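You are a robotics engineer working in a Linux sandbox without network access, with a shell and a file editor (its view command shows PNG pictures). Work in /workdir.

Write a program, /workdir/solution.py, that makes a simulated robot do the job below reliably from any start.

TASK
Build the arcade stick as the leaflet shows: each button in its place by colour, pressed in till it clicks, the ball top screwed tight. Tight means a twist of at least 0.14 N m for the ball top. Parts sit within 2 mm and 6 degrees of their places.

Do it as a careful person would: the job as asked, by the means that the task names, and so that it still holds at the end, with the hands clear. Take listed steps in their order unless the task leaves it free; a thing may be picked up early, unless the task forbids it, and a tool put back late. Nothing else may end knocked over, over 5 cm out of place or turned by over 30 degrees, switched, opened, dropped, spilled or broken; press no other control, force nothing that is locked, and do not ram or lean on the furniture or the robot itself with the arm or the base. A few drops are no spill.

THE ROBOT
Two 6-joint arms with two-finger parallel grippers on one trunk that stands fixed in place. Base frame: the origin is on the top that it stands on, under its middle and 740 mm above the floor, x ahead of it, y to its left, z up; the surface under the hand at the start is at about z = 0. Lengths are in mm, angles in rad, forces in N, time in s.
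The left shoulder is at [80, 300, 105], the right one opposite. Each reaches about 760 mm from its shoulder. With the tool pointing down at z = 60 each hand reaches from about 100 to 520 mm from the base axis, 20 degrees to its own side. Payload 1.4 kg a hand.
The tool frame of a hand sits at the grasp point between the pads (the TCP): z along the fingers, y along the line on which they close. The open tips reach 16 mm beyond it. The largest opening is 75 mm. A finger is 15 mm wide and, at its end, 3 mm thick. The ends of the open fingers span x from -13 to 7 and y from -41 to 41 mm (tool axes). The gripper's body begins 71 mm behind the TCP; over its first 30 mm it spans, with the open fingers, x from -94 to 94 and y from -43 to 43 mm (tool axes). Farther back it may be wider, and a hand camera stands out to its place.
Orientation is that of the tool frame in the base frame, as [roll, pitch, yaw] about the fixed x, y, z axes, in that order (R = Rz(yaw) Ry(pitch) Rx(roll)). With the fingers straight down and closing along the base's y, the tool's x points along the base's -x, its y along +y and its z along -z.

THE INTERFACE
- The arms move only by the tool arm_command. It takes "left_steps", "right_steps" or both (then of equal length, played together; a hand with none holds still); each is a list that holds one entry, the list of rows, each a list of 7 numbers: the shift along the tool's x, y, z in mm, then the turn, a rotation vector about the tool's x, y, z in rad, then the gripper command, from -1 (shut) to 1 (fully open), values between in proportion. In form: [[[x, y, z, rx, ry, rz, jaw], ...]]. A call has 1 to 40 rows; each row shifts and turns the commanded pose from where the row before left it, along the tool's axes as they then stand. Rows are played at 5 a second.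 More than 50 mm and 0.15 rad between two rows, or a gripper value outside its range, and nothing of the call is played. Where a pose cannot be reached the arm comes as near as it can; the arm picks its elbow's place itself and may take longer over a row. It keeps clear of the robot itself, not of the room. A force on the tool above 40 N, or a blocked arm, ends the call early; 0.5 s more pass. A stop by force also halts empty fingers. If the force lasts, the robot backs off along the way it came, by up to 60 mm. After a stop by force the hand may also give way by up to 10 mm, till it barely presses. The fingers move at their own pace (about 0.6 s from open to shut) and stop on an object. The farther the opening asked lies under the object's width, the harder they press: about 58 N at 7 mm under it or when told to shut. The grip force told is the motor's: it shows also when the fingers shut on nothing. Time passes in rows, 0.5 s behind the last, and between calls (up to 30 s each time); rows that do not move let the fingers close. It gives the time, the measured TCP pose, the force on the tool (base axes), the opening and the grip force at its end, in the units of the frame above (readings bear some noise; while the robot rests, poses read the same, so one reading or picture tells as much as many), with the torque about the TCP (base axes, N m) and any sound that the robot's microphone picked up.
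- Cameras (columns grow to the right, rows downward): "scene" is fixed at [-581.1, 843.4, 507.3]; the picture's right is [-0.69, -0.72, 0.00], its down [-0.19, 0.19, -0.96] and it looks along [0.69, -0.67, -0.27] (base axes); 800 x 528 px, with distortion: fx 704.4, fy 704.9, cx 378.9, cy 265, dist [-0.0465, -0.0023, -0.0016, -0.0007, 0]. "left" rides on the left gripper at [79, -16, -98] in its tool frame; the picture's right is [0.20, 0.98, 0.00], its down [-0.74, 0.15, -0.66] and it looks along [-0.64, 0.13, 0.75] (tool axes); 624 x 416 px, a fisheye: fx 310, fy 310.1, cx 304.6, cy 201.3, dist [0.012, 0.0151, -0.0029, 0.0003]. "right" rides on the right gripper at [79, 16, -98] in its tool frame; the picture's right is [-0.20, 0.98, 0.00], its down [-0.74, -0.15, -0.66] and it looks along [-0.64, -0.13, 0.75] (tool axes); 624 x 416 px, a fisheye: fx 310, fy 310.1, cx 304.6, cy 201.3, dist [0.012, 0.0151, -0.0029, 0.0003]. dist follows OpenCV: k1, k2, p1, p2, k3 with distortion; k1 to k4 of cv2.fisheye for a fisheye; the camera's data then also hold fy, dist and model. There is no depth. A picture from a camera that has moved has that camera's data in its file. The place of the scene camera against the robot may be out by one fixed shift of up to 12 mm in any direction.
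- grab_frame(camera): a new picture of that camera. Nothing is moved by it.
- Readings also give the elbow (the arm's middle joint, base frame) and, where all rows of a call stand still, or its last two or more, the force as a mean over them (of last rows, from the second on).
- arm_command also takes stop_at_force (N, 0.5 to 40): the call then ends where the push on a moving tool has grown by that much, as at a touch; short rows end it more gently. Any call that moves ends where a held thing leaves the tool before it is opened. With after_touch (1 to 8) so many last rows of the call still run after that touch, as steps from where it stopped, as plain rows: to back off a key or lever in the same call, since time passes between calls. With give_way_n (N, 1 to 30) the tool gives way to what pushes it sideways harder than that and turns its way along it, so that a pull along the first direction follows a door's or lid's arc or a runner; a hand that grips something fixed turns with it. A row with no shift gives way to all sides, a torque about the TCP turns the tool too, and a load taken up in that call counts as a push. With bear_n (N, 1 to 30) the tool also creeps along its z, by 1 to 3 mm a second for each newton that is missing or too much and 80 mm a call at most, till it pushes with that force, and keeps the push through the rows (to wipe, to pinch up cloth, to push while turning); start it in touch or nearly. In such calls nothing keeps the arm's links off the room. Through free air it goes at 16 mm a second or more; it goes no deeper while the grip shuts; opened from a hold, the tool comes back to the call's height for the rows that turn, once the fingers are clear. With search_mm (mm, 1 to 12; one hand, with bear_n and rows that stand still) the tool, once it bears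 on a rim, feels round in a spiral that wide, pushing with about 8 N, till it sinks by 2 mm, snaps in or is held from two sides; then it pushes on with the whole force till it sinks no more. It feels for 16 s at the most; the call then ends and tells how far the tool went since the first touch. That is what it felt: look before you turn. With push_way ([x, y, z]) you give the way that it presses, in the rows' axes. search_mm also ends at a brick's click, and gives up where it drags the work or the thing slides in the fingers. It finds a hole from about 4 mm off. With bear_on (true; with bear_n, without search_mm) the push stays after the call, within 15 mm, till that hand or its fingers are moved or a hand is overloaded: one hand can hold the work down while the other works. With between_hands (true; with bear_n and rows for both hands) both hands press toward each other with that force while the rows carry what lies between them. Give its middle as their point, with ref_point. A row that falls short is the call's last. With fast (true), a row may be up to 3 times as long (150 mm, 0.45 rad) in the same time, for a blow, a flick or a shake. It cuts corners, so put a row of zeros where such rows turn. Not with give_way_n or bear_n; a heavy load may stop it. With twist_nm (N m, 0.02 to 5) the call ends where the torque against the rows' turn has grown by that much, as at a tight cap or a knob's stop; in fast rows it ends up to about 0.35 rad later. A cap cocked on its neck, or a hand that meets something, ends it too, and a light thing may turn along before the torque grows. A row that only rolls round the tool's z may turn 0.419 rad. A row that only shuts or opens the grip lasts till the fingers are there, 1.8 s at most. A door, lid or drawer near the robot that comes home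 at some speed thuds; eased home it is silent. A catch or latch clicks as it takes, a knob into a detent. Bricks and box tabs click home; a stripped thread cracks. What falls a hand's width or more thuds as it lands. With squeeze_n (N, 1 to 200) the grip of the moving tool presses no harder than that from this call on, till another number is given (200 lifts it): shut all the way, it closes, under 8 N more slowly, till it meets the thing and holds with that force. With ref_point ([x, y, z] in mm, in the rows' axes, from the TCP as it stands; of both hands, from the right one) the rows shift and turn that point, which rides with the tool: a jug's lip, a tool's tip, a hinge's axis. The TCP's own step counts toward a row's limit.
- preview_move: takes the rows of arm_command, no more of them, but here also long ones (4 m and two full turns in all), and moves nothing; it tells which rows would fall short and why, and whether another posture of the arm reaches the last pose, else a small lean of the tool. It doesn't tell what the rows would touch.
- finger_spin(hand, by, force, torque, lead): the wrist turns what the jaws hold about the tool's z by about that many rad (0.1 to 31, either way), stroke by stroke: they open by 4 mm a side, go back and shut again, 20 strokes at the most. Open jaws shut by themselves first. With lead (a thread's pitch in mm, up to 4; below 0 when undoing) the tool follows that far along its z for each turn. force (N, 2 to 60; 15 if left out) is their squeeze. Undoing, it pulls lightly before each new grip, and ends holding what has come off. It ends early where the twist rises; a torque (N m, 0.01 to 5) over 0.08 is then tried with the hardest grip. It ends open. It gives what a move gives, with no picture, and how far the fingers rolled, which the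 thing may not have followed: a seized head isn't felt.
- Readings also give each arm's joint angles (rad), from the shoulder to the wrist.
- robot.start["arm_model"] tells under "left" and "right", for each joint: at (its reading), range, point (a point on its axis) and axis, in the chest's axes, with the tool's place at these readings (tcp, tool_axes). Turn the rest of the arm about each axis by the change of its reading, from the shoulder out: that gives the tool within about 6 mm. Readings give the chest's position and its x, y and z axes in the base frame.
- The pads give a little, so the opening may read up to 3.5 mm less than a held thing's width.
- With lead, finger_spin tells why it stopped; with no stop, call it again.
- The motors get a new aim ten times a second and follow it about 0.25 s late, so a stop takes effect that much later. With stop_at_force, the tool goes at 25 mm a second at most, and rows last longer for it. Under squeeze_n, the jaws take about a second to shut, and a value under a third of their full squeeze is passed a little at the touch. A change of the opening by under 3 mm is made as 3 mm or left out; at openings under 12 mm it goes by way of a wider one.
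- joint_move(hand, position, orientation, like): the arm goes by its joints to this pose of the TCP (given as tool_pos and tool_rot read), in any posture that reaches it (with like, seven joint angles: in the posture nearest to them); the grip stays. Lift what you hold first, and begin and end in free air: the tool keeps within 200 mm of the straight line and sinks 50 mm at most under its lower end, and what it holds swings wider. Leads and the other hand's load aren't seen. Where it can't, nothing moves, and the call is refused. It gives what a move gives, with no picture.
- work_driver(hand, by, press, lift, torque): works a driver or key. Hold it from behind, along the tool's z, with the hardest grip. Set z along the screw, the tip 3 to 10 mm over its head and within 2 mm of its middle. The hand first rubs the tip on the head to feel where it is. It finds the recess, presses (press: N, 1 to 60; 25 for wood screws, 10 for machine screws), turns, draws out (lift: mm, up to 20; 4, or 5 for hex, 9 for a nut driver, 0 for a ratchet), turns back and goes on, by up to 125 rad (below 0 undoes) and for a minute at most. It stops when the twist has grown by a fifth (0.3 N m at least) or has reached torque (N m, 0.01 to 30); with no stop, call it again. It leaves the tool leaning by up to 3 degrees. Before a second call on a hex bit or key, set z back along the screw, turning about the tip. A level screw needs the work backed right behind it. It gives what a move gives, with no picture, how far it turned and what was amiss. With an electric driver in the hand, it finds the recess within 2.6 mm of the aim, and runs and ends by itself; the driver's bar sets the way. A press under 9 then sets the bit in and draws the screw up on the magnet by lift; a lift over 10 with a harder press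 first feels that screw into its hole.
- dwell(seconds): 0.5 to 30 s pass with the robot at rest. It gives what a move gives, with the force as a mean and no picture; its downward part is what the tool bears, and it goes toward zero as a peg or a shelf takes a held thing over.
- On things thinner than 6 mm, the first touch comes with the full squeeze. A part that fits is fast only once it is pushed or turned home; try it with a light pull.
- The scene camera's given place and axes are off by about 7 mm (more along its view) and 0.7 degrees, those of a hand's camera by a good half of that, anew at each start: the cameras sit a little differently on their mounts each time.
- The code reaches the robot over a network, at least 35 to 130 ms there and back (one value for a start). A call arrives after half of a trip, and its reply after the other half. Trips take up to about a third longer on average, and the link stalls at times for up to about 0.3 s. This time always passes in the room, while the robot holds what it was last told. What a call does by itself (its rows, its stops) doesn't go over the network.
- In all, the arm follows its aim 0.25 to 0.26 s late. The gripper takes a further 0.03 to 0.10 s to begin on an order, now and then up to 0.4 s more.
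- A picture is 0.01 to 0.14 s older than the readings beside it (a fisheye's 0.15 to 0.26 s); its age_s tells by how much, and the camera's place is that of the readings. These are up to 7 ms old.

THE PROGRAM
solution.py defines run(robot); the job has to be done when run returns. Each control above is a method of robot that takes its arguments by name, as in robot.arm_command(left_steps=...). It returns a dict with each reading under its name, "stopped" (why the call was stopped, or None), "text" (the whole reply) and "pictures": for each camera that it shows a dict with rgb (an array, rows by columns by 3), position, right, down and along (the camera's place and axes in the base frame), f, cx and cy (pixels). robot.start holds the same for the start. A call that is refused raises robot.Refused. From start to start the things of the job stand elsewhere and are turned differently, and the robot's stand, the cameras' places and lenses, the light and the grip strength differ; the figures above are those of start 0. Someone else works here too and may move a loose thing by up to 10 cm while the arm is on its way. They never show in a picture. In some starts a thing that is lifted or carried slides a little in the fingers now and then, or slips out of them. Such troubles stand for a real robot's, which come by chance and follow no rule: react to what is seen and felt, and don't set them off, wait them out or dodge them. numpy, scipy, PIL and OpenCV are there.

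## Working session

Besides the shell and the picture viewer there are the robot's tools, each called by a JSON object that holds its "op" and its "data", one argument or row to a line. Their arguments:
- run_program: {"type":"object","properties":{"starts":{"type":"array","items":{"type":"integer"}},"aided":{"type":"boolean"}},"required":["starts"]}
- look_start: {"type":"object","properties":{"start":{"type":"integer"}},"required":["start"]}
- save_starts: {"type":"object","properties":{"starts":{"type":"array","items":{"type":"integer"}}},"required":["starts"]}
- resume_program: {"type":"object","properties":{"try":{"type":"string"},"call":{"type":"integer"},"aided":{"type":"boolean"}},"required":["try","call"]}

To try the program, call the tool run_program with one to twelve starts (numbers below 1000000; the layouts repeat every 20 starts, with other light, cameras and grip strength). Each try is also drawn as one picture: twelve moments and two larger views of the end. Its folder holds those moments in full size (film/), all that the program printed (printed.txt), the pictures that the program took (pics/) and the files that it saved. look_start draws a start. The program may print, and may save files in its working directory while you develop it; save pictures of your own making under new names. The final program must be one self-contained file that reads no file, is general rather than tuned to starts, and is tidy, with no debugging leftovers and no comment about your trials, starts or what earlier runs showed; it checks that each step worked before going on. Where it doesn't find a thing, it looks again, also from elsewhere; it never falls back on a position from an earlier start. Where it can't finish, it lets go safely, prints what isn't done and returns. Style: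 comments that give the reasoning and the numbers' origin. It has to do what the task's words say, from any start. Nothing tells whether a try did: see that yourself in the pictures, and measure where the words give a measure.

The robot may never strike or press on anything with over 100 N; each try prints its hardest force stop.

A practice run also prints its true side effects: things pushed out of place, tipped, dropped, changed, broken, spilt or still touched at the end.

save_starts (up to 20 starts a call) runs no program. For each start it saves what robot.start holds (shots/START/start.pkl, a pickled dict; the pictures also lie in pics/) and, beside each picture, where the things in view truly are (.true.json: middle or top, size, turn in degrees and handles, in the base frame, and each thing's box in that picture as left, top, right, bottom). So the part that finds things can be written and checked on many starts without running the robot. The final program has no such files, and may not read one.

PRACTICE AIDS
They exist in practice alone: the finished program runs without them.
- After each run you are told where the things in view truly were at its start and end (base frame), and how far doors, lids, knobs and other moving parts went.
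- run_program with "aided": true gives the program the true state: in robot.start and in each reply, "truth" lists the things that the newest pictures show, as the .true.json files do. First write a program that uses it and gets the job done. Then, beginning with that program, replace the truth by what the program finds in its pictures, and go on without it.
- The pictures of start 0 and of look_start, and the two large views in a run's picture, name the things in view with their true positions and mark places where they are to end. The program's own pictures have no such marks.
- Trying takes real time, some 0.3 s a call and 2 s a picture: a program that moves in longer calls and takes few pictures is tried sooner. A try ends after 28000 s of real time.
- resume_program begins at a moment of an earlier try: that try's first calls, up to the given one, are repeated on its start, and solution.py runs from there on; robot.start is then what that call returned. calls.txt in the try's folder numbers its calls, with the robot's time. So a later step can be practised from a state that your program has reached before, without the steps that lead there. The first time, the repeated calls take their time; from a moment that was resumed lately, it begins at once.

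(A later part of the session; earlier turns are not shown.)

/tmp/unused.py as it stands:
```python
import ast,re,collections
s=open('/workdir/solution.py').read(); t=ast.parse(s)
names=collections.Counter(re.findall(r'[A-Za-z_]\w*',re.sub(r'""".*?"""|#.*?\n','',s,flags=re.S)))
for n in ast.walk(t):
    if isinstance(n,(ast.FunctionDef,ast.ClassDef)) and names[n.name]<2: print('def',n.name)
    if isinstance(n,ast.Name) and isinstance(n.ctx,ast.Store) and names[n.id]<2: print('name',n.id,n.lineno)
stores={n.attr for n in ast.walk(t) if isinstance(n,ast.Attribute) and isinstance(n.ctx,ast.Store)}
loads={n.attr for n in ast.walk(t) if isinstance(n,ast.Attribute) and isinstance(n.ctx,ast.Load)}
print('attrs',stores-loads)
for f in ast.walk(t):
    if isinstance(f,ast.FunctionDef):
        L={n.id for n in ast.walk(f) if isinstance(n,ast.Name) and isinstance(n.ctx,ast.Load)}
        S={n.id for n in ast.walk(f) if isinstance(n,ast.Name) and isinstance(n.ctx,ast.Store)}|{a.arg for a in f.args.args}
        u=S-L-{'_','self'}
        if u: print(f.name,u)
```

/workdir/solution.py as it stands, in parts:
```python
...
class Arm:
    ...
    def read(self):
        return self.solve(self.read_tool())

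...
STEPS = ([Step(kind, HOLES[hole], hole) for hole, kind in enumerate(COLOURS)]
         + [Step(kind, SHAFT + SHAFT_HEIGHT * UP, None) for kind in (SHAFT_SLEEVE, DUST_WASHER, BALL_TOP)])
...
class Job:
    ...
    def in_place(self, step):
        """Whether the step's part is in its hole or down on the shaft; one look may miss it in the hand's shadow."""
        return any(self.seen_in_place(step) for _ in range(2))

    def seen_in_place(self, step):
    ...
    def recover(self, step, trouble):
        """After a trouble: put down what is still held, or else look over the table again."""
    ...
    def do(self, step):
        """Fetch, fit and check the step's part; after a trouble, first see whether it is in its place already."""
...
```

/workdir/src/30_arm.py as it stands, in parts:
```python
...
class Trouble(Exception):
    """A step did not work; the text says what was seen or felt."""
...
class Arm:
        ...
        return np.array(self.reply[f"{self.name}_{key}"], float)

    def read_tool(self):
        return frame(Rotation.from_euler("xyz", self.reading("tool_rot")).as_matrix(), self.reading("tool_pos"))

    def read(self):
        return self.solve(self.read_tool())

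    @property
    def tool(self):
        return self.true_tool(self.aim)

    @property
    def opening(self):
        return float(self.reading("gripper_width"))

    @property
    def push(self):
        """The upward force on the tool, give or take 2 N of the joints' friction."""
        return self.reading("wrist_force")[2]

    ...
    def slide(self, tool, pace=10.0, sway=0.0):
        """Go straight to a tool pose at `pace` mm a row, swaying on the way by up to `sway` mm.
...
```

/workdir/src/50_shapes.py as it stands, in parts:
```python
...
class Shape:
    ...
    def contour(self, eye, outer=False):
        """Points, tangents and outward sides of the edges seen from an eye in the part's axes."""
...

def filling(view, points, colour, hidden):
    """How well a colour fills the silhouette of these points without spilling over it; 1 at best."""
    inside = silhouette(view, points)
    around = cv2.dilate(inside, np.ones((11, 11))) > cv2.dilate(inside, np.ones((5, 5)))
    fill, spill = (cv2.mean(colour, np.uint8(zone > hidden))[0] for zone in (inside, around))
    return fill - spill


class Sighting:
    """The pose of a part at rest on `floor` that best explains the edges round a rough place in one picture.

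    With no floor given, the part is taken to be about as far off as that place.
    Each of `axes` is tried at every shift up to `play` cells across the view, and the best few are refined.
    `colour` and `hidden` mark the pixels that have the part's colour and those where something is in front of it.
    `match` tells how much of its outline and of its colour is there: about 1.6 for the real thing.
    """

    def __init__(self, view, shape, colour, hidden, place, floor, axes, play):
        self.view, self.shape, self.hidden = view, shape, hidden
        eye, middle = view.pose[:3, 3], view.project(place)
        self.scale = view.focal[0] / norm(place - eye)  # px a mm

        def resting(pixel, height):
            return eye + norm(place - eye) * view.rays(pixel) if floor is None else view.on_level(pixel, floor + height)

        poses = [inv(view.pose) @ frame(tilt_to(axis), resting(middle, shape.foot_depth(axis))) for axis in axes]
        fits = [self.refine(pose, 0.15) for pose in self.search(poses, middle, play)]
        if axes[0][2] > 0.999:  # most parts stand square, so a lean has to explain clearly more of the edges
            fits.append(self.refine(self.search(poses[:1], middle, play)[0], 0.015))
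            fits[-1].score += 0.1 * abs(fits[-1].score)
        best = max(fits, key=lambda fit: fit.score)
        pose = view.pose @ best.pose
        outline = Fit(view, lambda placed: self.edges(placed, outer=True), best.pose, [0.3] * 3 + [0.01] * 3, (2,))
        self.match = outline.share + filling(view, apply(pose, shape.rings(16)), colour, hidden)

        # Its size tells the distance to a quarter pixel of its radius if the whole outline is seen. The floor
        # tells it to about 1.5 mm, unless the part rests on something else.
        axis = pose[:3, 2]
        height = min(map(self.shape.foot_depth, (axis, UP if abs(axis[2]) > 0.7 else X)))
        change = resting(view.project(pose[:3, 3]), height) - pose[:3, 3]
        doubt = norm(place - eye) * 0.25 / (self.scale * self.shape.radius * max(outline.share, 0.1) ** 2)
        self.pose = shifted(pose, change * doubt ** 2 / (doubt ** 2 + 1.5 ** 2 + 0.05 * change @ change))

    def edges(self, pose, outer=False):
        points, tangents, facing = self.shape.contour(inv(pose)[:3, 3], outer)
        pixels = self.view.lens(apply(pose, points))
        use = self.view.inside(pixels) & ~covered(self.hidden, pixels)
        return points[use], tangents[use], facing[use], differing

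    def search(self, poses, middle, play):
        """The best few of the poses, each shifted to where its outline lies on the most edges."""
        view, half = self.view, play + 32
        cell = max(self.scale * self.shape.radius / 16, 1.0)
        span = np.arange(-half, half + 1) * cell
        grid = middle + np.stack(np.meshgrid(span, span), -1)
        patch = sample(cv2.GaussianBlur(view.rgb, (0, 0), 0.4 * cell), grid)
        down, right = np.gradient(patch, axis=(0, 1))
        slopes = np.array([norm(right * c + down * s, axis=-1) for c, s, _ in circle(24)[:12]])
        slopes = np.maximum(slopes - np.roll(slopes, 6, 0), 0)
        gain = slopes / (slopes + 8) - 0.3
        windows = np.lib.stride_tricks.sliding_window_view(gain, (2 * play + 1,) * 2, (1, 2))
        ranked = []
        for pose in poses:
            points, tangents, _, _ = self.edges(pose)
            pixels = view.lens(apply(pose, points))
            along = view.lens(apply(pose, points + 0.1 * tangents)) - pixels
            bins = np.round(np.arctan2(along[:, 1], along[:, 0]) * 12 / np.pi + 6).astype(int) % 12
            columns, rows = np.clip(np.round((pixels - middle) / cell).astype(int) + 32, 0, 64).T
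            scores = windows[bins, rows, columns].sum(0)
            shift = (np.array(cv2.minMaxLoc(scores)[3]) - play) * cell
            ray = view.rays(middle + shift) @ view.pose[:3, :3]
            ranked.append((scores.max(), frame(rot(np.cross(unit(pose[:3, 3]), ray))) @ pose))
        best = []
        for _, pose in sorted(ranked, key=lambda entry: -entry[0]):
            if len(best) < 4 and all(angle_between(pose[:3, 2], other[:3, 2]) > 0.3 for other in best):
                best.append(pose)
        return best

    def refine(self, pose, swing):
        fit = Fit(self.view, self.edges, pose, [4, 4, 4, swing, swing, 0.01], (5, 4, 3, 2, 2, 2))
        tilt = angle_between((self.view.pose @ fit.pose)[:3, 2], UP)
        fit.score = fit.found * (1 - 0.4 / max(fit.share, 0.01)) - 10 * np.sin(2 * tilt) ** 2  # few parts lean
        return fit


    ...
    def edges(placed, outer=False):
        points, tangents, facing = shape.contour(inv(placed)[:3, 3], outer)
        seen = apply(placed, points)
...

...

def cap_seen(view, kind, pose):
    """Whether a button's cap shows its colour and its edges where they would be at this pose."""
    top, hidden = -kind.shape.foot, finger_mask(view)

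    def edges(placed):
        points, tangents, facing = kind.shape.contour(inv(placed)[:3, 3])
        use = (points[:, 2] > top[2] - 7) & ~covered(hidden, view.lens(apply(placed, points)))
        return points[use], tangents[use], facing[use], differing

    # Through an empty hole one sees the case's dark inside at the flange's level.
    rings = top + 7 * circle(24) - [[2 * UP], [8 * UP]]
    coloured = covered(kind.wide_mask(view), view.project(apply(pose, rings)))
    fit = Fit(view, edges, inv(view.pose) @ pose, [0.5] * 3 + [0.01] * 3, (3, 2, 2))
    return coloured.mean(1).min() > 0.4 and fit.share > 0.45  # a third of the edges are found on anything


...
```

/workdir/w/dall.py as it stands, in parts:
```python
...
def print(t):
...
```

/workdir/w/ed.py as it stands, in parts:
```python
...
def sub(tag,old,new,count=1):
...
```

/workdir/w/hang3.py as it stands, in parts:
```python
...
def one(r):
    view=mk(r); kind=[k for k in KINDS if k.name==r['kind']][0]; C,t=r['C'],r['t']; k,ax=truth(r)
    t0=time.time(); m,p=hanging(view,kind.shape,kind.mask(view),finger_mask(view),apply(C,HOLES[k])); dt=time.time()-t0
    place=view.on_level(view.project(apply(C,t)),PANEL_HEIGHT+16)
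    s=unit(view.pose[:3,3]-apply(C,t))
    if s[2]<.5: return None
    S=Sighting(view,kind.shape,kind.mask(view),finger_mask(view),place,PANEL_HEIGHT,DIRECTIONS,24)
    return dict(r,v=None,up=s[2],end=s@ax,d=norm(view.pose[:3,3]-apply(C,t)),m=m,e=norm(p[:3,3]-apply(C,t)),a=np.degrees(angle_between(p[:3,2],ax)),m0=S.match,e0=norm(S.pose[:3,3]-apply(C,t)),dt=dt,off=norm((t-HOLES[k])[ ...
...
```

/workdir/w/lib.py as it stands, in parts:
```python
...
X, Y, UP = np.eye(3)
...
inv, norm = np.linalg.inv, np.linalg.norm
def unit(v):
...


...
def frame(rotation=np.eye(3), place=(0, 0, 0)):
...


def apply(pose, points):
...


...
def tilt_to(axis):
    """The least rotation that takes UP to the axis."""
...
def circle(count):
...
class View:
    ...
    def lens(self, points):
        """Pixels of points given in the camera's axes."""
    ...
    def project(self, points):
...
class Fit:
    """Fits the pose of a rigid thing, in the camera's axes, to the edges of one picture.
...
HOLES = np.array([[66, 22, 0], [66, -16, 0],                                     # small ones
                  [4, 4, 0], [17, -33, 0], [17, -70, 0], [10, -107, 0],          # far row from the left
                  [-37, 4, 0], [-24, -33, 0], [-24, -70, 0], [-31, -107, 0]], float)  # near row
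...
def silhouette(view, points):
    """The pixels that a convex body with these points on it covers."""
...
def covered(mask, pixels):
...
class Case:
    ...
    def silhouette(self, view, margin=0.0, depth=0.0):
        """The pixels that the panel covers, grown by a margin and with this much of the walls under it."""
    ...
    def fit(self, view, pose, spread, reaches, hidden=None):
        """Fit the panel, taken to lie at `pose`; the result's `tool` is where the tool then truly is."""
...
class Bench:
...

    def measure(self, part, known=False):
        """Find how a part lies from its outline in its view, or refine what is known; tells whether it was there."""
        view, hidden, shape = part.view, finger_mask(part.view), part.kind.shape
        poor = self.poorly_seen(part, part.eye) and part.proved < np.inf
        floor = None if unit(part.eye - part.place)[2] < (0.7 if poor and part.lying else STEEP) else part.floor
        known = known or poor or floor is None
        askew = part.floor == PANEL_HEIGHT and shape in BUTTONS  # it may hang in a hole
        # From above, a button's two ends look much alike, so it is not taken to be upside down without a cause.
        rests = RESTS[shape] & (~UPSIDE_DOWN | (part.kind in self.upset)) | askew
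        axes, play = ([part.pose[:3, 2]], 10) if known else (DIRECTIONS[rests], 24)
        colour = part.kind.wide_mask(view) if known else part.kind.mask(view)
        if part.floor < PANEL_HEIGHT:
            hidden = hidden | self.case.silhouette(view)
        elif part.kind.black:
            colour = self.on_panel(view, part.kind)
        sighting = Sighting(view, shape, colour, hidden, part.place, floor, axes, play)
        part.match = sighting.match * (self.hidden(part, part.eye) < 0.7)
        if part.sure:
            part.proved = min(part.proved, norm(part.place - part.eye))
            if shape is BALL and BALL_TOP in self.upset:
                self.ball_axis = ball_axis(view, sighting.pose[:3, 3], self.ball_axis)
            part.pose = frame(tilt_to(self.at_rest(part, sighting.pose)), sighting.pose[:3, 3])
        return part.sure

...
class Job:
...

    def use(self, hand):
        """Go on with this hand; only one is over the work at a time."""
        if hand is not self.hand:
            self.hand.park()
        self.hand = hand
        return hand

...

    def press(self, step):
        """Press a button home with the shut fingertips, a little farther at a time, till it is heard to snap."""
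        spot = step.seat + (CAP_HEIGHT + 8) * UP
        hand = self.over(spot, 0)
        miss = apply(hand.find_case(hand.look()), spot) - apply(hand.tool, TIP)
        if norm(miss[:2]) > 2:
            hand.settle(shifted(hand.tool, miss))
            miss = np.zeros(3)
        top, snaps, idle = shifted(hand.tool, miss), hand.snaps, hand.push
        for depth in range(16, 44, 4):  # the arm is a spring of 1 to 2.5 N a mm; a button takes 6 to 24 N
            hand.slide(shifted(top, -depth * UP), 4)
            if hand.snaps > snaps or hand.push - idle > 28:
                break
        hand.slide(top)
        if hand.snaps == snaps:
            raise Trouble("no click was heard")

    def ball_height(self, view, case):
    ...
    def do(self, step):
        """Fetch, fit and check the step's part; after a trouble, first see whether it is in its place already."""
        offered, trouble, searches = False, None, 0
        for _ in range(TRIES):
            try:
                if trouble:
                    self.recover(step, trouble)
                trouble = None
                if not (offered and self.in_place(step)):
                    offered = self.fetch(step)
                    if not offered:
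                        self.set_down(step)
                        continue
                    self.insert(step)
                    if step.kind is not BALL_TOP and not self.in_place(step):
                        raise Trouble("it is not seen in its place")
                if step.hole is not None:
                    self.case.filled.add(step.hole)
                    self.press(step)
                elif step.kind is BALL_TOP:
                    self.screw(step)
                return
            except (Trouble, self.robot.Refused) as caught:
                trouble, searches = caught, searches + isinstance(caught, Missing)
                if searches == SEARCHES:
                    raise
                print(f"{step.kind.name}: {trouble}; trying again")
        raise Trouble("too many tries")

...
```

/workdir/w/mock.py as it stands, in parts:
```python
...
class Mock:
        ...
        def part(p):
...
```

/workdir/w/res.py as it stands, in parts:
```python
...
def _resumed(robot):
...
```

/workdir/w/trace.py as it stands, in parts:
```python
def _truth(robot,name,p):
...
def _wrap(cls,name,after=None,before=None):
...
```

```bash
cd /workdir; cp /tmp/src_030/50_shapes.py src/; cd w
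cat > e_.py <<'E'
from ed import *
sub('50','''        self.view, self.shape, self.hidden = view, shape, hidden
        eye, middle = view.pose[:3, 3], view.project(place)
        self.scale = view.focal[0] / norm(place - eye)  # px a mm
''','''        self.view, self.shape, self.colour, self.hidden = view, shape, colour, hidden
        eye, middle = view.pose[:3, 3], view.project(place)
''')
sub('50','''    `match` tells how much of its outline and of its colour is there: about 1.6 for the real thing.
    """
''','''    `match` tells how much of its outline and of its colour is there: about 1.6 for the real thing.
    """
    lowest = -np.inf  # nothing of the part is in sight below this height
''')
sub('50','''        fits = [self.refine(pose, 0.15) for pose in self.search(poses, middle, play)]
''','''        fits = [self.refine(pose, 0.15) for pose in self.search(poses, place, play, 4)]
''')
sub('50','''self.search(poses[:1], middle, play)[0]''','''self.search(poses[:1], place, play, 1)[0]''')
sub('50','''        best = max(fits, key=lambda fit: fit.score)
        pose = view.pose @ best.pose

        inside = silhouette(view, apply(pose, self.shape.rings(16)))
        around = cv2.dilate(inside, np.ones((11, 11))) > cv2.dilate(inside, np.ones((5, 5)))
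        fill, spill = (cv2.mean(colour, np.uint8(zone > hidden))[0] for zone in (inside, around))
        outline = Fit(view, lambda placed: self.edges(placed, outer=True), best.pose, [0.3] * 3 + [0.01] * 3, (2,))
        self.match = outline.share + fill - spill
''','''        pose = view.pose @ max(fits, key=lambda fit: fit.score).pose
        share, self.match = self.judge(pose)
''')
sub('50','''        doubt = norm(place - eye) * 0.25 / (self.scale * self.shape.radius * max(outline.share, 0.1) ** 2)
''','''        doubt = norm(place - eye) ** 2 * 0.25 / (view.focal[0] * shape.radius * max(share, 0.1) ** 2)
''')
sub('50','''        use = self.view.inside(pixels) & ~covered(self.hidden, pixels)
        return points[use], tangents[use], facing[use], differing

    def search(self, poses, middle, play):
        """The best few of the poses, each shifted to where its outline lies on the most edges."""
        view, half = self.view, play + 32
        cell = max(self.scale * self.shape.radius / 16, 1.0)
''','''        use = self.view.inside(pixels) & ~covered(self.hidden, pixels)
        use &= apply(self.view.pose @ pose, points)[:, 2] > self.lowest
        return points[use], tangents[use], facing[use], differing

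    def judge(self, pose):
        """The share of the part's outline that is found at this pose, and its match."""
        view, rings = self.view, apply(pose, self.shape.rings(16))
        inside = silhouette(view, np.maximum(rings, [-np.inf, -np.inf, self.lowest]))
        around = cv2.dilate(inside, np.ones((11, 11))) > cv2.dilate(inside, np.ones((5, 5)))
        fill, spill = (cv2.mean(self.colour, np.uint8(zone > self.hidden))[0] for zone in (inside, around))
        outline = Fit(view, lambda placed: self.edges(placed, True), inv(view.pose) @ pose, [0.3] * 3 + [0.01] * 3, (2,))
        return outline.share, outline.share + fill - spill

    def search(self, poses, place, play, count):
        """The best few of the poses round a place, each shifted to where its outline lies on the most edges."""
        view, middle, half = self.view, self.view.project(place), play + 32
        cell = max(view.focal[0] / norm(place - view.pose[:3, 3]) * self.shape.radius / 16, 1.0)
''')
sub('50','if len(best) < 4 and','if len(best) < count and')
sub('50','''def cap_seen(''','''class Hanging(Sighting):
    """The same for a button that hangs askew, by either end, in the hole at a given place."""
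    RISE = 10.0  # the rim bears its middle this high, and up to 4.5 mm toward the side that overhangs

    def __init__(self, view, shape, colour, hidden, hole, axes):
        self.view, self.shape, self.colour, self.hidden, self.lowest = view, shape, colour, hidden, hole[2] + 1
        place = hole + self.RISE * UP
        poses = [inv(view.pose) @ frame(tilt_to(axis), place + 9 * axis[2] * axis * [1, 1, 0]) for axis in axes]
        fits = [Fit(view, self.edges, pose, [2, 2, 2, 0.1, 0.1, 0.01], (5, 4, 3, 2, 2))
                for pose in self.search(poses, place, 4, 8)]
        self.pose = view.pose @ max(fits, key=lambda fit: fit.found * (1 - 0.4 / max(fit.share, 0.01))).pose
        self.match = self.judge(self.pose)[1]


def cap_seen(''')
E
python3 e_.py; cd ..; python3 build.py; cd w
sed -i 's/m,p=hanging(view,kind.shape,kind.mask(view),finger_mask(view),apply(C,HOLES\[k\]));/H=Hanging(view,kind.shape,kind.mask(view),finger_mask(view),apply(C,HOLES[k]),DIRECTIONS); m,p=H.match,H.pose;/' hang3.py
OMP_NUM_THREADS=1 python3 hang3.py v
```

```text
near 72 good 14 a [ 18.  84. 148. 167.] e [2.9 6.4] m [1.16 1.38 1.67] m-m0 [-0.13  0.14  0.99]
far 50 good 31 a [ 6. 11. 58. 96.] e [1.9 3.8] m [1.56 1.77 1.87] m-m0 [0.04 1.06 1.44]
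neg 71 m-m0 [-1.41 -0.83  0.24  1.  ] dt 1.9637314877979497
024_start154 377 purp 35 up 0.99 end 0.87 m 1.20 m0 0.32 e 2.1 a 17
024_start154 379 purp 35 up 0.65 end 0.29 m 1.19 m0 1.16 e 5.0 a 19
024_start154 405 purp 30 up 0.82 end 0.65 m 1.64 m0 1.50 e 1.8 a 71
024_start154 407 purp 30 up 0.93 end 0.64 m 1.67 m0 1.50 e 1.7 a 72
024_start154 409 purp 30 up 0.91 end 0.59 m 1.48 m0 1.56 e 0.9 a 68
024_start154 411 purp 30 up 0.87 end 0.50 m 1.53 m0 1.46 e 2.2 a 59
024_start154 499 purp 35 up 0.80 end 0.50 m 1.34 m0 1.39 e 9.4 a 100
024_start154 578 purp 35 up 0.79 end 0.36 m 1.31 m0 1.49 e 4.8 a 170
024_start154 581 purp 35 up 0.91 end 0.54 m 1.38 m0 1.17 e 8.8 a 99
024_start154 599 purp 35 up 0.95 end 0.59 m 1.29 m0 0.54 e 7.6 a 97
024_start154 640 purp 35 up 0.56 end 0.78 m 1.12 m0 0.65 e 3.3 a 144
024_start154 643 purp 35 up 0.93 end 0.56 m 1.51 m0 1.33 e 3.5 a 63
024_start154 646 purp 35 up 0.77 end 0.98 m 1.77 m0 0.34 e 4.0 a 22
028_start236 345 red  122 up 0.81 end -0.48 m 1.35 m0 0.28 e 1.4 a 128
028_start236 424 red  122 up 0.81 end -0.24 m 1.32 m0 0.34 e 0.7 a 119
028_start236 503 red  122 up 0.83 end -0.72 m 1.67 m0 1.50 e 2.5 a 88
040_start400 530 yell 54 up 0.79 end 0.66 m 1.59 m0 1.54 e 1.5 a 20
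040_start403 153 whit 23 up 0.80 end 0.80 m 1.45 m0 1.41 e 2.2 a 92
040_start403 315 teal 51 up 0.75 end 0.95 m 1.51 m0 1.07 e 2.3 a 147
040_start403 320 teal 51 up 0.94 end 0.49 m 1.49 m0 0.34 e 7.1 a 11
040_start403 541 teal 127 up 0.82 end -0.23 m 1.16 m0 1.31 e 7.5 a 26
040_start403 579 teal 127 up 0.78 end -0.18 m 1.15 m0 1.11 e 4.3 a 137
040_start403 582 teal 127 up 0.50 end 0.38 m 1.08 m0 0.86 e 1.9 a 52
040_start403 757 yell 43 up 0.84 end 0.29 m 1.53 m0 1.43 e 6.4 a 46
040_start403 759 yell 43 up 0.88 end 0.35 m 1.57 m0 0.25 e 4.7 a 48
040_start403 763 yell 43 up 0.65 end -0.05 m 1.66 m0 1.15 e 4.3 a 168
040_start403 800 yell 45 up 0.74 end 0.52 m 1.71 m0 1.60 e 1.9 a 60
040_start403 803 yell 45 up 0.84 end 0.42 m 1.62 m0 1.63 e 6.3 a 52
040_start403 806 yell 45 up 0.92 end 0.92 m 1.19 m0 1.90 e 4.4 a 164
040_start403 808 yell 45 up 0.64 end 0.75 m 1.69 m0 1.17 e 3.9 a 82
040_start403 1007 red  15 up 0.69 end 0.71 m 1.29 m0 0.99 e 3.0 a 116
040_start406 225 whit 60 up 0.99 end 0.43 m 1.31 m0 1.36 e 2.5 a 150
040_start406 229 whit 60 up 0.99 end 0.43 m 1.22 m0 1.42 e 2.9 a 140
040_start406 367 teal 51 up 0.82 end 0.66 m 1.38 m0 1.24 e 4.5 a 168
040_start406 370 teal 51 up 0.59 end -0.23 m 1.23 m0 1.09 e 7.0 a 138
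040_start406 464 teal 58 up 0.87 end 0.77 m 1.25 m0 0.27 e 2.8 a 149
040_start406 511 teal 56 up 0.92 end 0.83 m 1.13 m0 0.29 e 1.3 a 143
040_start406 593 teal 51 up 0.82 end 0.08 m 0.93 m0 0.32 e 6.8 a 176
040_start406 599 teal 51 up 0.51 end -0.34 m 1.39 m0 0.93 e 6.3 a 140
040_start406 630 teal 46 up 0.82 end 0.16 m 1.36 m0 1.39 e 3.6 a 161
040_start406 632 teal 46 up 0.56 end -0.14 m 1.34 m0 0.36 e 1.4 a 16
040_start409 329 red  128 up 0.75 end 0.06 m 1.27 m0 1.35 e 3.9 a 130
040_start409 361 red  140 up 0.68 end -0.10 m 1.19 m0 1.11 e 5.4 a 13
040_start409 537 purp 53 up 0.92 end 0.55 m 1.26 m0 -0.01 e 2.5 a 166
040_start409 630 purp 52 up 0.84 end 0.16 m 1.21 m0 0.99 e 6.0 a 167
040_start409 942 red  49 up 0.80 end 0.71 m 1.34 m0 1.49 e 3.0 a 169
040_start412 401 purp 41 up 0.82 end 0.49 m 1.54 m0 1.54 e 3.5 a 61
040_start412 403 purp 41 up 0.82 end 0.28 m 1.26 m0 1.39 e 5.5 a 166
040_start412 405 purp 41 up 0.82 end 0.24 m 1.35 m0 1.39 e 5.2 a 156
040_start412 447 purp 45 up 0.93 end 0.74 m 1.47 m0 1.68 e 2.3 a 164
040_start412 499 purp 26 up 0.79 end 0.94 m 1.75 m0 1.29 e 5.0 a 159
040_start412 501 purp 26 up 0.72 end 0.95 m 1.30 m0 1.18 e 5.5 a 29
040_start412 505 purp 26 up 0.57 end 0.84 m 1.24 m0 1.07 e 5.0 a 148
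040_start412 690 red  49 up 0.78 end 0.81 m 1.44 m0 1.39 e 2.9 a 86
040_start412 692 red  49 up 0.56 end 0.99 m 1.66 m0 1.01 e 5.6 a 19
040_start412 694 red  49 up 0.53 end 0.99 m 1.58 m0 1.58 e 5.3 a 166
040_start412 725 red  51 up 0.77 end 0.88 m 1.47 m0 0.42 e 1.6 a 172
040_start412 806 red  51 up 0.77 end 0.90 m 1.48 m0 1.08 e 1.8 a 173
```

```bash
cd /workdir; cp /tmp/src_030/50_shapes.py src/; cd w
cat > e_.py <<'E'
from ed import *
sub('50','''        pose = view.pose @ best.pose

        inside = silhouette(view, apply(pose, self.shape.rings(16)))
        around = cv2.dilate(inside, np.ones((11, 11))) > cv2.dilate(inside, np.ones((5, 5)))
        fill, spill = (cv2.mean(colour, np.uint8(zone > hidden))[0] for zone in (inside, around))
        outline = Fit(view, lambda placed: self.edges(placed, outer=True), best.pose, [0.3] * 3 + [0.01] * 3, (2,))
        self.match = outline.share + fill - spill
''','''        pose = view.pose @ best.pose
        outline = Fit(view, lambda placed: self.edges(placed, outer=True), best.pose, [0.3] * 3 + [0.01] * 3, (2,))
        self.match = outline.share + filling(view, apply(pose, shape.rings(16)), colour, hidden)
''')
sub('50','''class Sighting:
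''','''def filling(view, points, colour, hidden):
    """How well a colour fills the silhouette of these points without spilling over it; 1 at best."""
    inside = silhouette(view, points)
    around = cv2.dilate(inside, np.ones((11, 11))) > cv2.dilate(inside, np.ones((5, 5)))
    fill, spill = (cv2.mean(colour, np.uint8(zone > hidden))[0] for zone in (inside, around))
    return fill - spill


class Sighting:
''')
sub('50','''def cap_seen(''','''class Hanging:
    """The pose and the match, as a Sighting's, of a button that hangs askew in the hole at a given place."""
    RISE = 9.5  # whichever end is down, the rim bears its middle this high and up to 4.5 mm toward its lean

    def __init__(self, view, shape, colour, hidden, hole, axes):
        def edges(placed, outer=False):
            points, tangents, facing = shape.contour(inv(placed)[:3, 3], outer)
            seen = apply(placed, points)
            use = (apply(view.pose, seen)[:, 2] > hole[2] + 1) & ~covered(hidden, view.lens(seen))
            return points[use], tangents[use], facing[use], differing

        guesses = [frame(tilt_to(axis), hole + self.RISE * UP + 9 * axis[2] * axis * [1, 1, 0]) for axis in axes]
        fits = [Fit(view, edges, inv(view.pose) @ pose, [2, 2, 2, 0.1, 0.1, 0.01], (5, 4, 3, 2, 2)) for pose in guesses]
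        best = max(fits, key=lambda fit: fit.found * (1 - 0.4 / max(fit.share, 0.01)))
        outline = Fit(view, lambda placed: edges(placed, outer=True), best.pose, [0.3] * 3 + [0.01] * 3, (2,))
        self.pose = view.pose @ best.pose
        above = np.maximum(apply(self.pose, shape.rings(16)), [-np.inf, -np.inf, hole[2]])
        self.match = outline.share + filling(view, above, colour, hidden)


def cap_seen(''')
E
python3 e_.py; cd ..; python3 build.py; cd w
sed -i 's/apply(C,HOLES\[k\]),DIRECTIONS)/apply(C,HOLES[k]),DIRECTIONS[::2])/' hang3.py
time OMP_NUM_THREADS=1 python3 hang3.py v
```

```text
near 72 good 59 a [ 5.  8. 11. 67.] e [1.8 3.2] m [1.41 1.6  1.82] m-m0 [0.06 0.34 1.27]
far 50 good 35 a [  6.   9.  16. 128.] e [1.6 3.7] m [1.57 1.76 1.86] m-m0 [0.04 1.07 1.46]
neg 71 m-m0 [-1.34 -0.73  0.32  1.2 ] dt 5.638273925978902
024_start154 379 purp 35 up 0.65 end 0.29 m 1.51 m0 1.16 e 2.7 a 171
024_start154 578 purp 35 up 0.79 end 0.36 m 1.60 m0 1.49 e 4.5 a 44
024_start154 640 purp 35 up 0.56 end 0.78 m 1.55 m0 0.65 e 3.1 a 167
025_start168 195 whit 12 up 0.78 end 0.65 m 1.56 m0 1.47 e 6.6 a 92
025_start168 198 whit 12 up 0.64 end 0.48 m 0.83 m0 1.00 e 1.1 a 24
025_start168 216 whit 12 up 0.88 end 0.78 m 1.62 m0 1.48 e 3.0 a 171
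025_start168 218 whit 12 up 0.75 end 0.61 m 1.47 m0 1.39 e 3.3 a 69
040_start403 582 teal 127 up 0.50 end 0.38 m 1.05 m0 0.86 e 2.2 a 175
040_start403 763 yell 43 up 0.65 end -0.05 m 1.62 m0 1.15 e 2.4 a 15
040_start403 806 yell 45 up 0.92 end 0.92 m 1.42 m0 1.90 e 3.2 a 173
040_start409 329 red  128 up 0.75 end 0.06 m 1.51 m0 1.35 e 0.9 a 18
040_start409 942 red  49 up 0.80 end 0.71 m 1.55 m0 1.49 e 7.7 a 8
040_start412 505 purp 26 up 0.57 end 0.84 m 1.46 m0 1.07 e 3.6 a 170
real	8m1.530s
user	15m28.870s
sys	0m1.550s
```

```bash
cd /workdir/w
cat > e_.py <<'E'
from ed import *
sub('50','''    RISE = 9.5  # whichever end is down, the rim bears its middle this high and up to 4.5 mm toward its lean
''','''    RISE = 9.5  # whichever end is down, the rim bears its middle this high and up to 4.5 mm toward its lean
    # At less of a lean it drops in, and nearly level it tips one way or the other.
    AXES = np.vstack([np.cos(tilt) * UP + np.sin(tilt) * circle(int(5 + 18 * np.sin(tilt)))
                      for tilt in (0.25, 0.5, 0.75, 1.0, 2.2, 2.45)] + [-UP])
''')
sub('60','''    def measure(self, part, known=False):''','''    def holes_at(self, part):
        """The places of the empty holes that a part may hang in, by the line on which it is seen."""
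        holes = apply(self.case.pose, np.delete(HOLES, list(self.case.filled), 0))
        return holes[norm(np.cross(holes + Hanging.RISE * UP - part.place, unit(part.eye - part.place)), axis=1) < 10]

    def measure(self, part, known=False):''')
sub('60','''shape in BUTTONS  # it may hang in a hole''','''shape in BUTTONS  # it may lean on a cap or hang in a hole''')
sub('60','''        part.match = sighting.match * (''','''        for hole in self.holes_at(part) if askew else ():  # over a hole, it is likelier to hang than to rest
            hanging = Hanging(view, shape, colour, hidden, hole, axes if known else Hanging.AXES)
            sighting = hanging if hanging.match > sighting.match - 0.15 else sighting
        part.match = sighting.match * (''')
sub('80','''    def use(self, hand):''','''    @property
    def snaps(self):
        return sum(hand.snaps for hand in self.hands)

    def use(self, hand):''')
sub('80','''    def press(self, step):
        """Press a button home with the shut fingertips, a little farther at a time, till it is heard to snap."""
''','''    def press(self, step):
        """Press a button with the shut fingertips, a little farther at a time, till it is heard to snap home."""
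''')
sub('80','''        hand.slide(top)
        if hand.snaps == snaps:
            raise Trouble("no click was heard")
''','''        hand.slide(top)
''')
sub('80','''        offered, trouble, searches = False, None, 0
''','''        offered, trouble, searches, snaps = False, None, 0, self.snaps
''')
sub('80','''                    self.press(step)
''','''                    self.press(step)
                    if self.snaps == snaps:  # it may also have snapped while it was put in
                        raise Trouble("no click was heard")
''')
E
python3 e_.py; cd ..; sed -n 150,175p src/30_arm.py; cat w/res.py w/res1.py; cat build.py
```

```text
        edges = np.array(points), np.array(tangents), np.array(facing), brighter
        guess = inv(self.given_mount)
        for shift in 7 * DIRECTIONS[::15]:  # from a single start, the fit may catch on lines behind the fingers
            fit = Fit(view, lambda _: edges, guess, [8] * 3 + [0.01] * 3, (14, 10, 6, 4, 2, 2), shifted(guess, shift))
            if fit.share > self.mount_match:
                self.mount, self.mount_match = inv(fit.pose), fit.share

    # ---- motion

    def send(self, path, **options):
        """Play one row for each set of motor angles; returns why that ended early, or None."""
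        commands = [self.aim + self.lead, *np.clip(np.array(path) + self.lead, *self.limits.T)]
        poses = [self.chain(q)[0] for q in commands]
        jaw = 2 * self.jaw / FULL_OPENING - 1
        rows = [[*map(float, step_between(a, b)), jaw] for a, b in zip(poses, poses[1:])]
        self.reply = self.robot.arm_command(**{f"{self.name}_steps": [rows]}, **options)
        self.snaps += "snap" in self.reply["text"] or "click" in self.reply["text"]
        reason = self.reply["stopped"] or ("out of reach" if "out of reach" in self.reply["text"] else None)
        self.aim, self.lead = (self.read(), np.zeros(6)) if reason else (commands[-1] - self.lead, self.lead)
        return reason

    def play(self, path, **options):
        """Follow a path of any length. An arm that is stopped on it backs off along the way it came."""
        trail = np.array([self.aim, *path])
        for first in range(0, len(path), 40):
            reason = self.send(path[first:first + 40], **options)
import os as _os
def _resumed(robot):
    now=robot.start; robot.start=st=_pk.load(open('/workdir/shots/526834/start.pkl','rb'))
    job=Job(robot)
    for h in job.hands:
        h.find_mount(View(st['pictures'][h.name],75.)); h.reply=now; h.aim=h.read(); h.jaw=h.opening
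    F='/workdir/w/state526834.pkl'
    if _os.path.exists(F):
        S=_pk.load(open(F,'rb'))
        for h in job.hands: h.errors,h.cast,h.mount=S[h.name]
        job.case.pose=S['case']; job.bench.__dict__.update(S['bench']); job.hands[1].parked=True
    else:
        job.case.filled={0,1,2}; job.prepare()
        S={h.name:(h.errors,h.cast,h.mount) for h in job.hands}; S['case']=job.case.pose
        S['bench']={k:getattr(job.bench,k) for k in('mat','leaflet','table','clutter','spots')}
        _pk.dump(S,open('state526834.pkl','wb'))
    job.case.filled={0,1}
    return job
def _tt(robot):
    t,T=_truth(robot,'teal',HOLES[2]); return _r(t-HOLES[2]),T['tilt']
_wrap(Hand,'slide',lambda s,r,*a:'unwedge' in [f.name for f in _tb.extract_stack()] and print(' F',round(s.push,1),end=''))
_wrap(Job,'unwedge',lambda s,r,step:print(' unwedge',r))
_wrap(Job,'seen_in_place',lambda s,r,step:print('seen',r,_tt(s.robot)))
def _run(robot):
    job=_resumed(robot); step=STEPS[2]
    for _ in range(2):
        if job.in_place(step):
            job.case.filled.add(2); job.press(step); job.seen_in_place(step); break
_wa=wedged_axis
def wedged_axis(*a):
    r=_wa(*a); print('axis',r,end=''); return r
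import glob,sys
src='\n\n'.join(open(f).read() for f in sorted(glob.glob('/workdir/src/[0-9]*.py')))
open('/workdir/w/lib.py','w').write(src)
if len(sys.argv)>1:
    extra='' if sys.argv[1]=='final' else '\n\n'+open('/workdir/w/devhook.py').read()+''.join('\n\n'+open(f'/workdir/w/{a}.py').read() for a in sys.argv[1:])
    open('/workdir/solution.py','w').write(src+extra)
```

```bash
cd /workdir; cat > w/res1.py <<'E'
def _tt(robot):
    t,T=_truth(robot,'teal',HOLES[2]); return _r(t-HOLES[2]),T['tilt']
_wrap(Job,'seen_in_place',lambda s,r,step:print('seen',r,_tt(s.robot)))
def _run(robot):
    job=_resumed(robot); step=STEPS[2]
    if not job.in_place(step): job.recover(step,None)
    job.do(step); job.seen_in_place(step)
E
python3 build.py trace res res1; python3 /tmp/unused.py; python3 -c "import ast;ast.parse(open('solution.py').read())"
```

```text
def __getattr__
attrs {'tag', 'tcase', 'told'}
_prep {'r'}
```

{"op": "resume_program", "data": {
  "try": "032_start526834",
  "call": 141,
  "aided": true
}}

```text
start 526834: the program crashed; ended at 239 s after 0 calls; force stops 0; side effects: none; picture: runs/041_start526834/film.png
truly, at the start (base frame, mm): shaft sleeve middle [144.0, 235.0, 6.0], turned 85.0 degrees; dust washer middle [195.0, 206.0, 12.0], turned -90.0 degrees; teal button middle [446.0, 197.0, 19.0], turned -97.0 degrees; yellow button middle [313.0, -285.0, 20.0], turned 43.0 degrees; red button middle [272.0, 251.0, 20.0], turned 56.0 degrees; purple button middle [257.0, -221.0, 20.0], turned 71.0 degrees; red button middle [430.0, -157.0, 20.0], turned -121.0 degrees; purple button middle [434.0, 288.0, 20.0], turned 162.0 degrees; yellow button middle [222.0, -311.0, 20.0], turned -64.0 degrees; teal button middle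 [325.0, 205.0, 20.0], turned 5.0 degrees; small white button middle [347.0, 304.0, 20.0], turned -153.0 degrees; small white button middle [431.0, -314.0, 20.0], turned 47.0 degrees; ball top middle [320.0, -204.0, 21.0], turned -90.0 degrees; microfibre cloth middle [285.0, 462.0, 15.0], its own corners [[369.0, 430.0, 9.0], [307.0, 485.0, 1.0], [165.0, 510.0, 1.0], [307.0, 359.0, 1.0]], 26% lying open; arcade stick case middle [300.0, -14.0, 48.0], turned -90.0 degrees; arcade kit mat middle [300.0, -14.0, 7.0], turned -90.0 degrees
truly, at the end (base frame, mm): shaft sleeve middle [144.0, 235.0, 6.0], turned 85.0 degrees; dust washer middle [195.0, 206.0, 12.0], turned -90.0 degrees; teal button middle [305.0, -12.0, 64.0], turned -157.0 degrees; yellow button middle [313.0, -285.0, 20.0], turned 42.0 degrees; purple button middle [257.0, -221.0, 20.0], turned 71.0 degrees; red button middle [430.0, -157.0, 20.0], turned -121.0 degrees; purple button middle [434.0, 288.0, 20.0], turned 162.0 degrees; yellow button middle [222.0, -311.0, 20.0], turned -64.0 degrees; teal button middle [325.0, 205.0, 20.0], turned 5.0 degrees; small white button middle [366.0, -30.0, 48.0], turned 162.0 degrees; small white button middle [366.0, 8.0, 48.0], turned 92.0 degrees; ball top middle [320.0, -204.0, 21.0], turned -90.0 degrees; arcade stick case middle [300.0, -14.0, 48.0], turned -90.0 degrees; arcade kit mat middle [300.0, -14.0, 7.0], turned -90.0 degrees; arcade stick leaflet middle [583.0, 6.0, 133.0], turned -89.0 degrees
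Traceback (most recent call last):
  File "solution.py", line 2144, in <module>
    _wrap(Job,'unwedge',lambda s,r,step:step.hole is None or log(' UNWEDGE',r))
    ~~~~~^^^^^^^^^^^^^^^^^^^^^^^^^^^^^^^^^^^^^^^^^^^^^^^^^^^^^^^^^^^^^^^^^^^^^^
  File "solution.py", line 2107, in _wrap
    f=getattr(cls,name)
AttributeError: type object 'Job' has no attribute 'unwedge'
```

```bash
cd /workdir; grep -ln unwedge w/*.py; sed -i "/unwedge/d" w/trace.py w/devhook.py; python3 build.py trace res res1; python3 -c "import runpy;runpy.run_path('solution.py')" && echo ok
```

```text
w/trace.py
ok
```

{"op": "resume_program", "data": {
  "try": "032_start526834",
  "call": 141,
  "aided": true
}}

```text
start 526834: the program ran to its end; ended at 316 s after 45 calls; force stops 0; side effects: none; picture: runs/042_start526834/film.png
truly, at the start (base frame, mm): shaft sleeve middle [144.0, 235.0, 6.0], turned 85.0 degrees; dust washer middle [195.0, 206.0, 12.0], turned -90.0 degrees; teal button middle [446.0, 197.0, 19.0], turned -97.0 degrees; yellow button middle [313.0, -285.0, 20.0], turned 43.0 degrees; red button middle [272.0, 251.0, 20.0], turned 56.0 degrees; purple button middle [257.0, -221.0, 20.0], turned 71.0 degrees; red button middle [430.0, -157.0, 20.0], turned -121.0 degrees; purple button middle [434.0, 288.0, 20.0], turned 162.0 degrees; yellow button middle [222.0, -311.0, 20.0], turned -64.0 degrees; teal button middle [325.0, 205.0, 20.0], turned 5.0 degrees; small white button middle [347.0, 304.0, 20.0], turned -153.0 degrees; small white button middle [431.0, -314.0, 20.0], turned 47.0 degrees; ball top middle [320.0, -204.0, 21.0], turned -90.0 degrees; microfibre cloth middle [285.0, 462.0, 15.0], its own corners [[369.0, 430.0,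 9.0], [307.0, 485.0, 1.0], [165.0, 510.0, 1.0], [307.0, 359.0, 1.0]], 26% lying open; arcade stick case middle [300.0, -14.0, 48.0], turned -90.0 degrees; arcade kit mat middle [300.0, -14.0, 7.0], turned -90.0 degrees
truly, at the end (base frame, mm): shaft sleeve middle [144.0, 235.0, 6.0], turned 85.0 degrees; dust washer middle [195.0, 206.0, 12.0], turned -90.0 degrees; teal button middle [304.0, -10.0, 48.0], turned 142.0 degrees; yellow button middle [313.0, -285.0, 20.0], turned 42.0 degrees; red button middle [272.0, 251.0, 20.0], turned 56.0 degrees; purple button middle [257.0, -221.0, 20.0], turned 71.0 degrees; red button middle [430.0, -157.0, 20.0], turned -121.0 degrees; purple button middle [434.0, 288.0, 20.0], turned 162.0 degrees; yellow button middle [222.0, -311.0, 20.0], turned -64.0 degrees; teal button middle [325.0, 205.0, 20.0], turned 5.0 degrees; small white button middle [366.0, -30.0, 48.0], turned 162.0 degrees; small white button middle [366.0, 8.0, 48.0], turned 92.0 degrees; ball top middle [320.0, -204.0, 21.0], turned -90.0 degrees; arcade stick case middle [300.0, -14.0, 48.0], turned -90.0 degrees; arcade kit mat middle [300.0, -14.0, 7.0], turned -90.0 degrees; microfibre cloth middle [285.0, 462.0, 15.0], its own corners [[369.0, 430.0, 9.0], [307.0, 485.0, 1.0], [165.0, 510.0, 1.0], [307.0, 359.0, 1.0]], 26% lying open
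seen False ([1.0, -2.0, 8.0], 15)
seen False ([1.0, -2.0, 8.0], 15)
seen True ([0.0, 0.0, -7.0], 0)
seen True ([0.0, 0.0, -8.0], 0)
```

```bash
cd /workdir; python3 build.py trace wdg; python3 -c "import runpy;runpy.run_path('solution.py')" && echo ok
```

```text
ok
```

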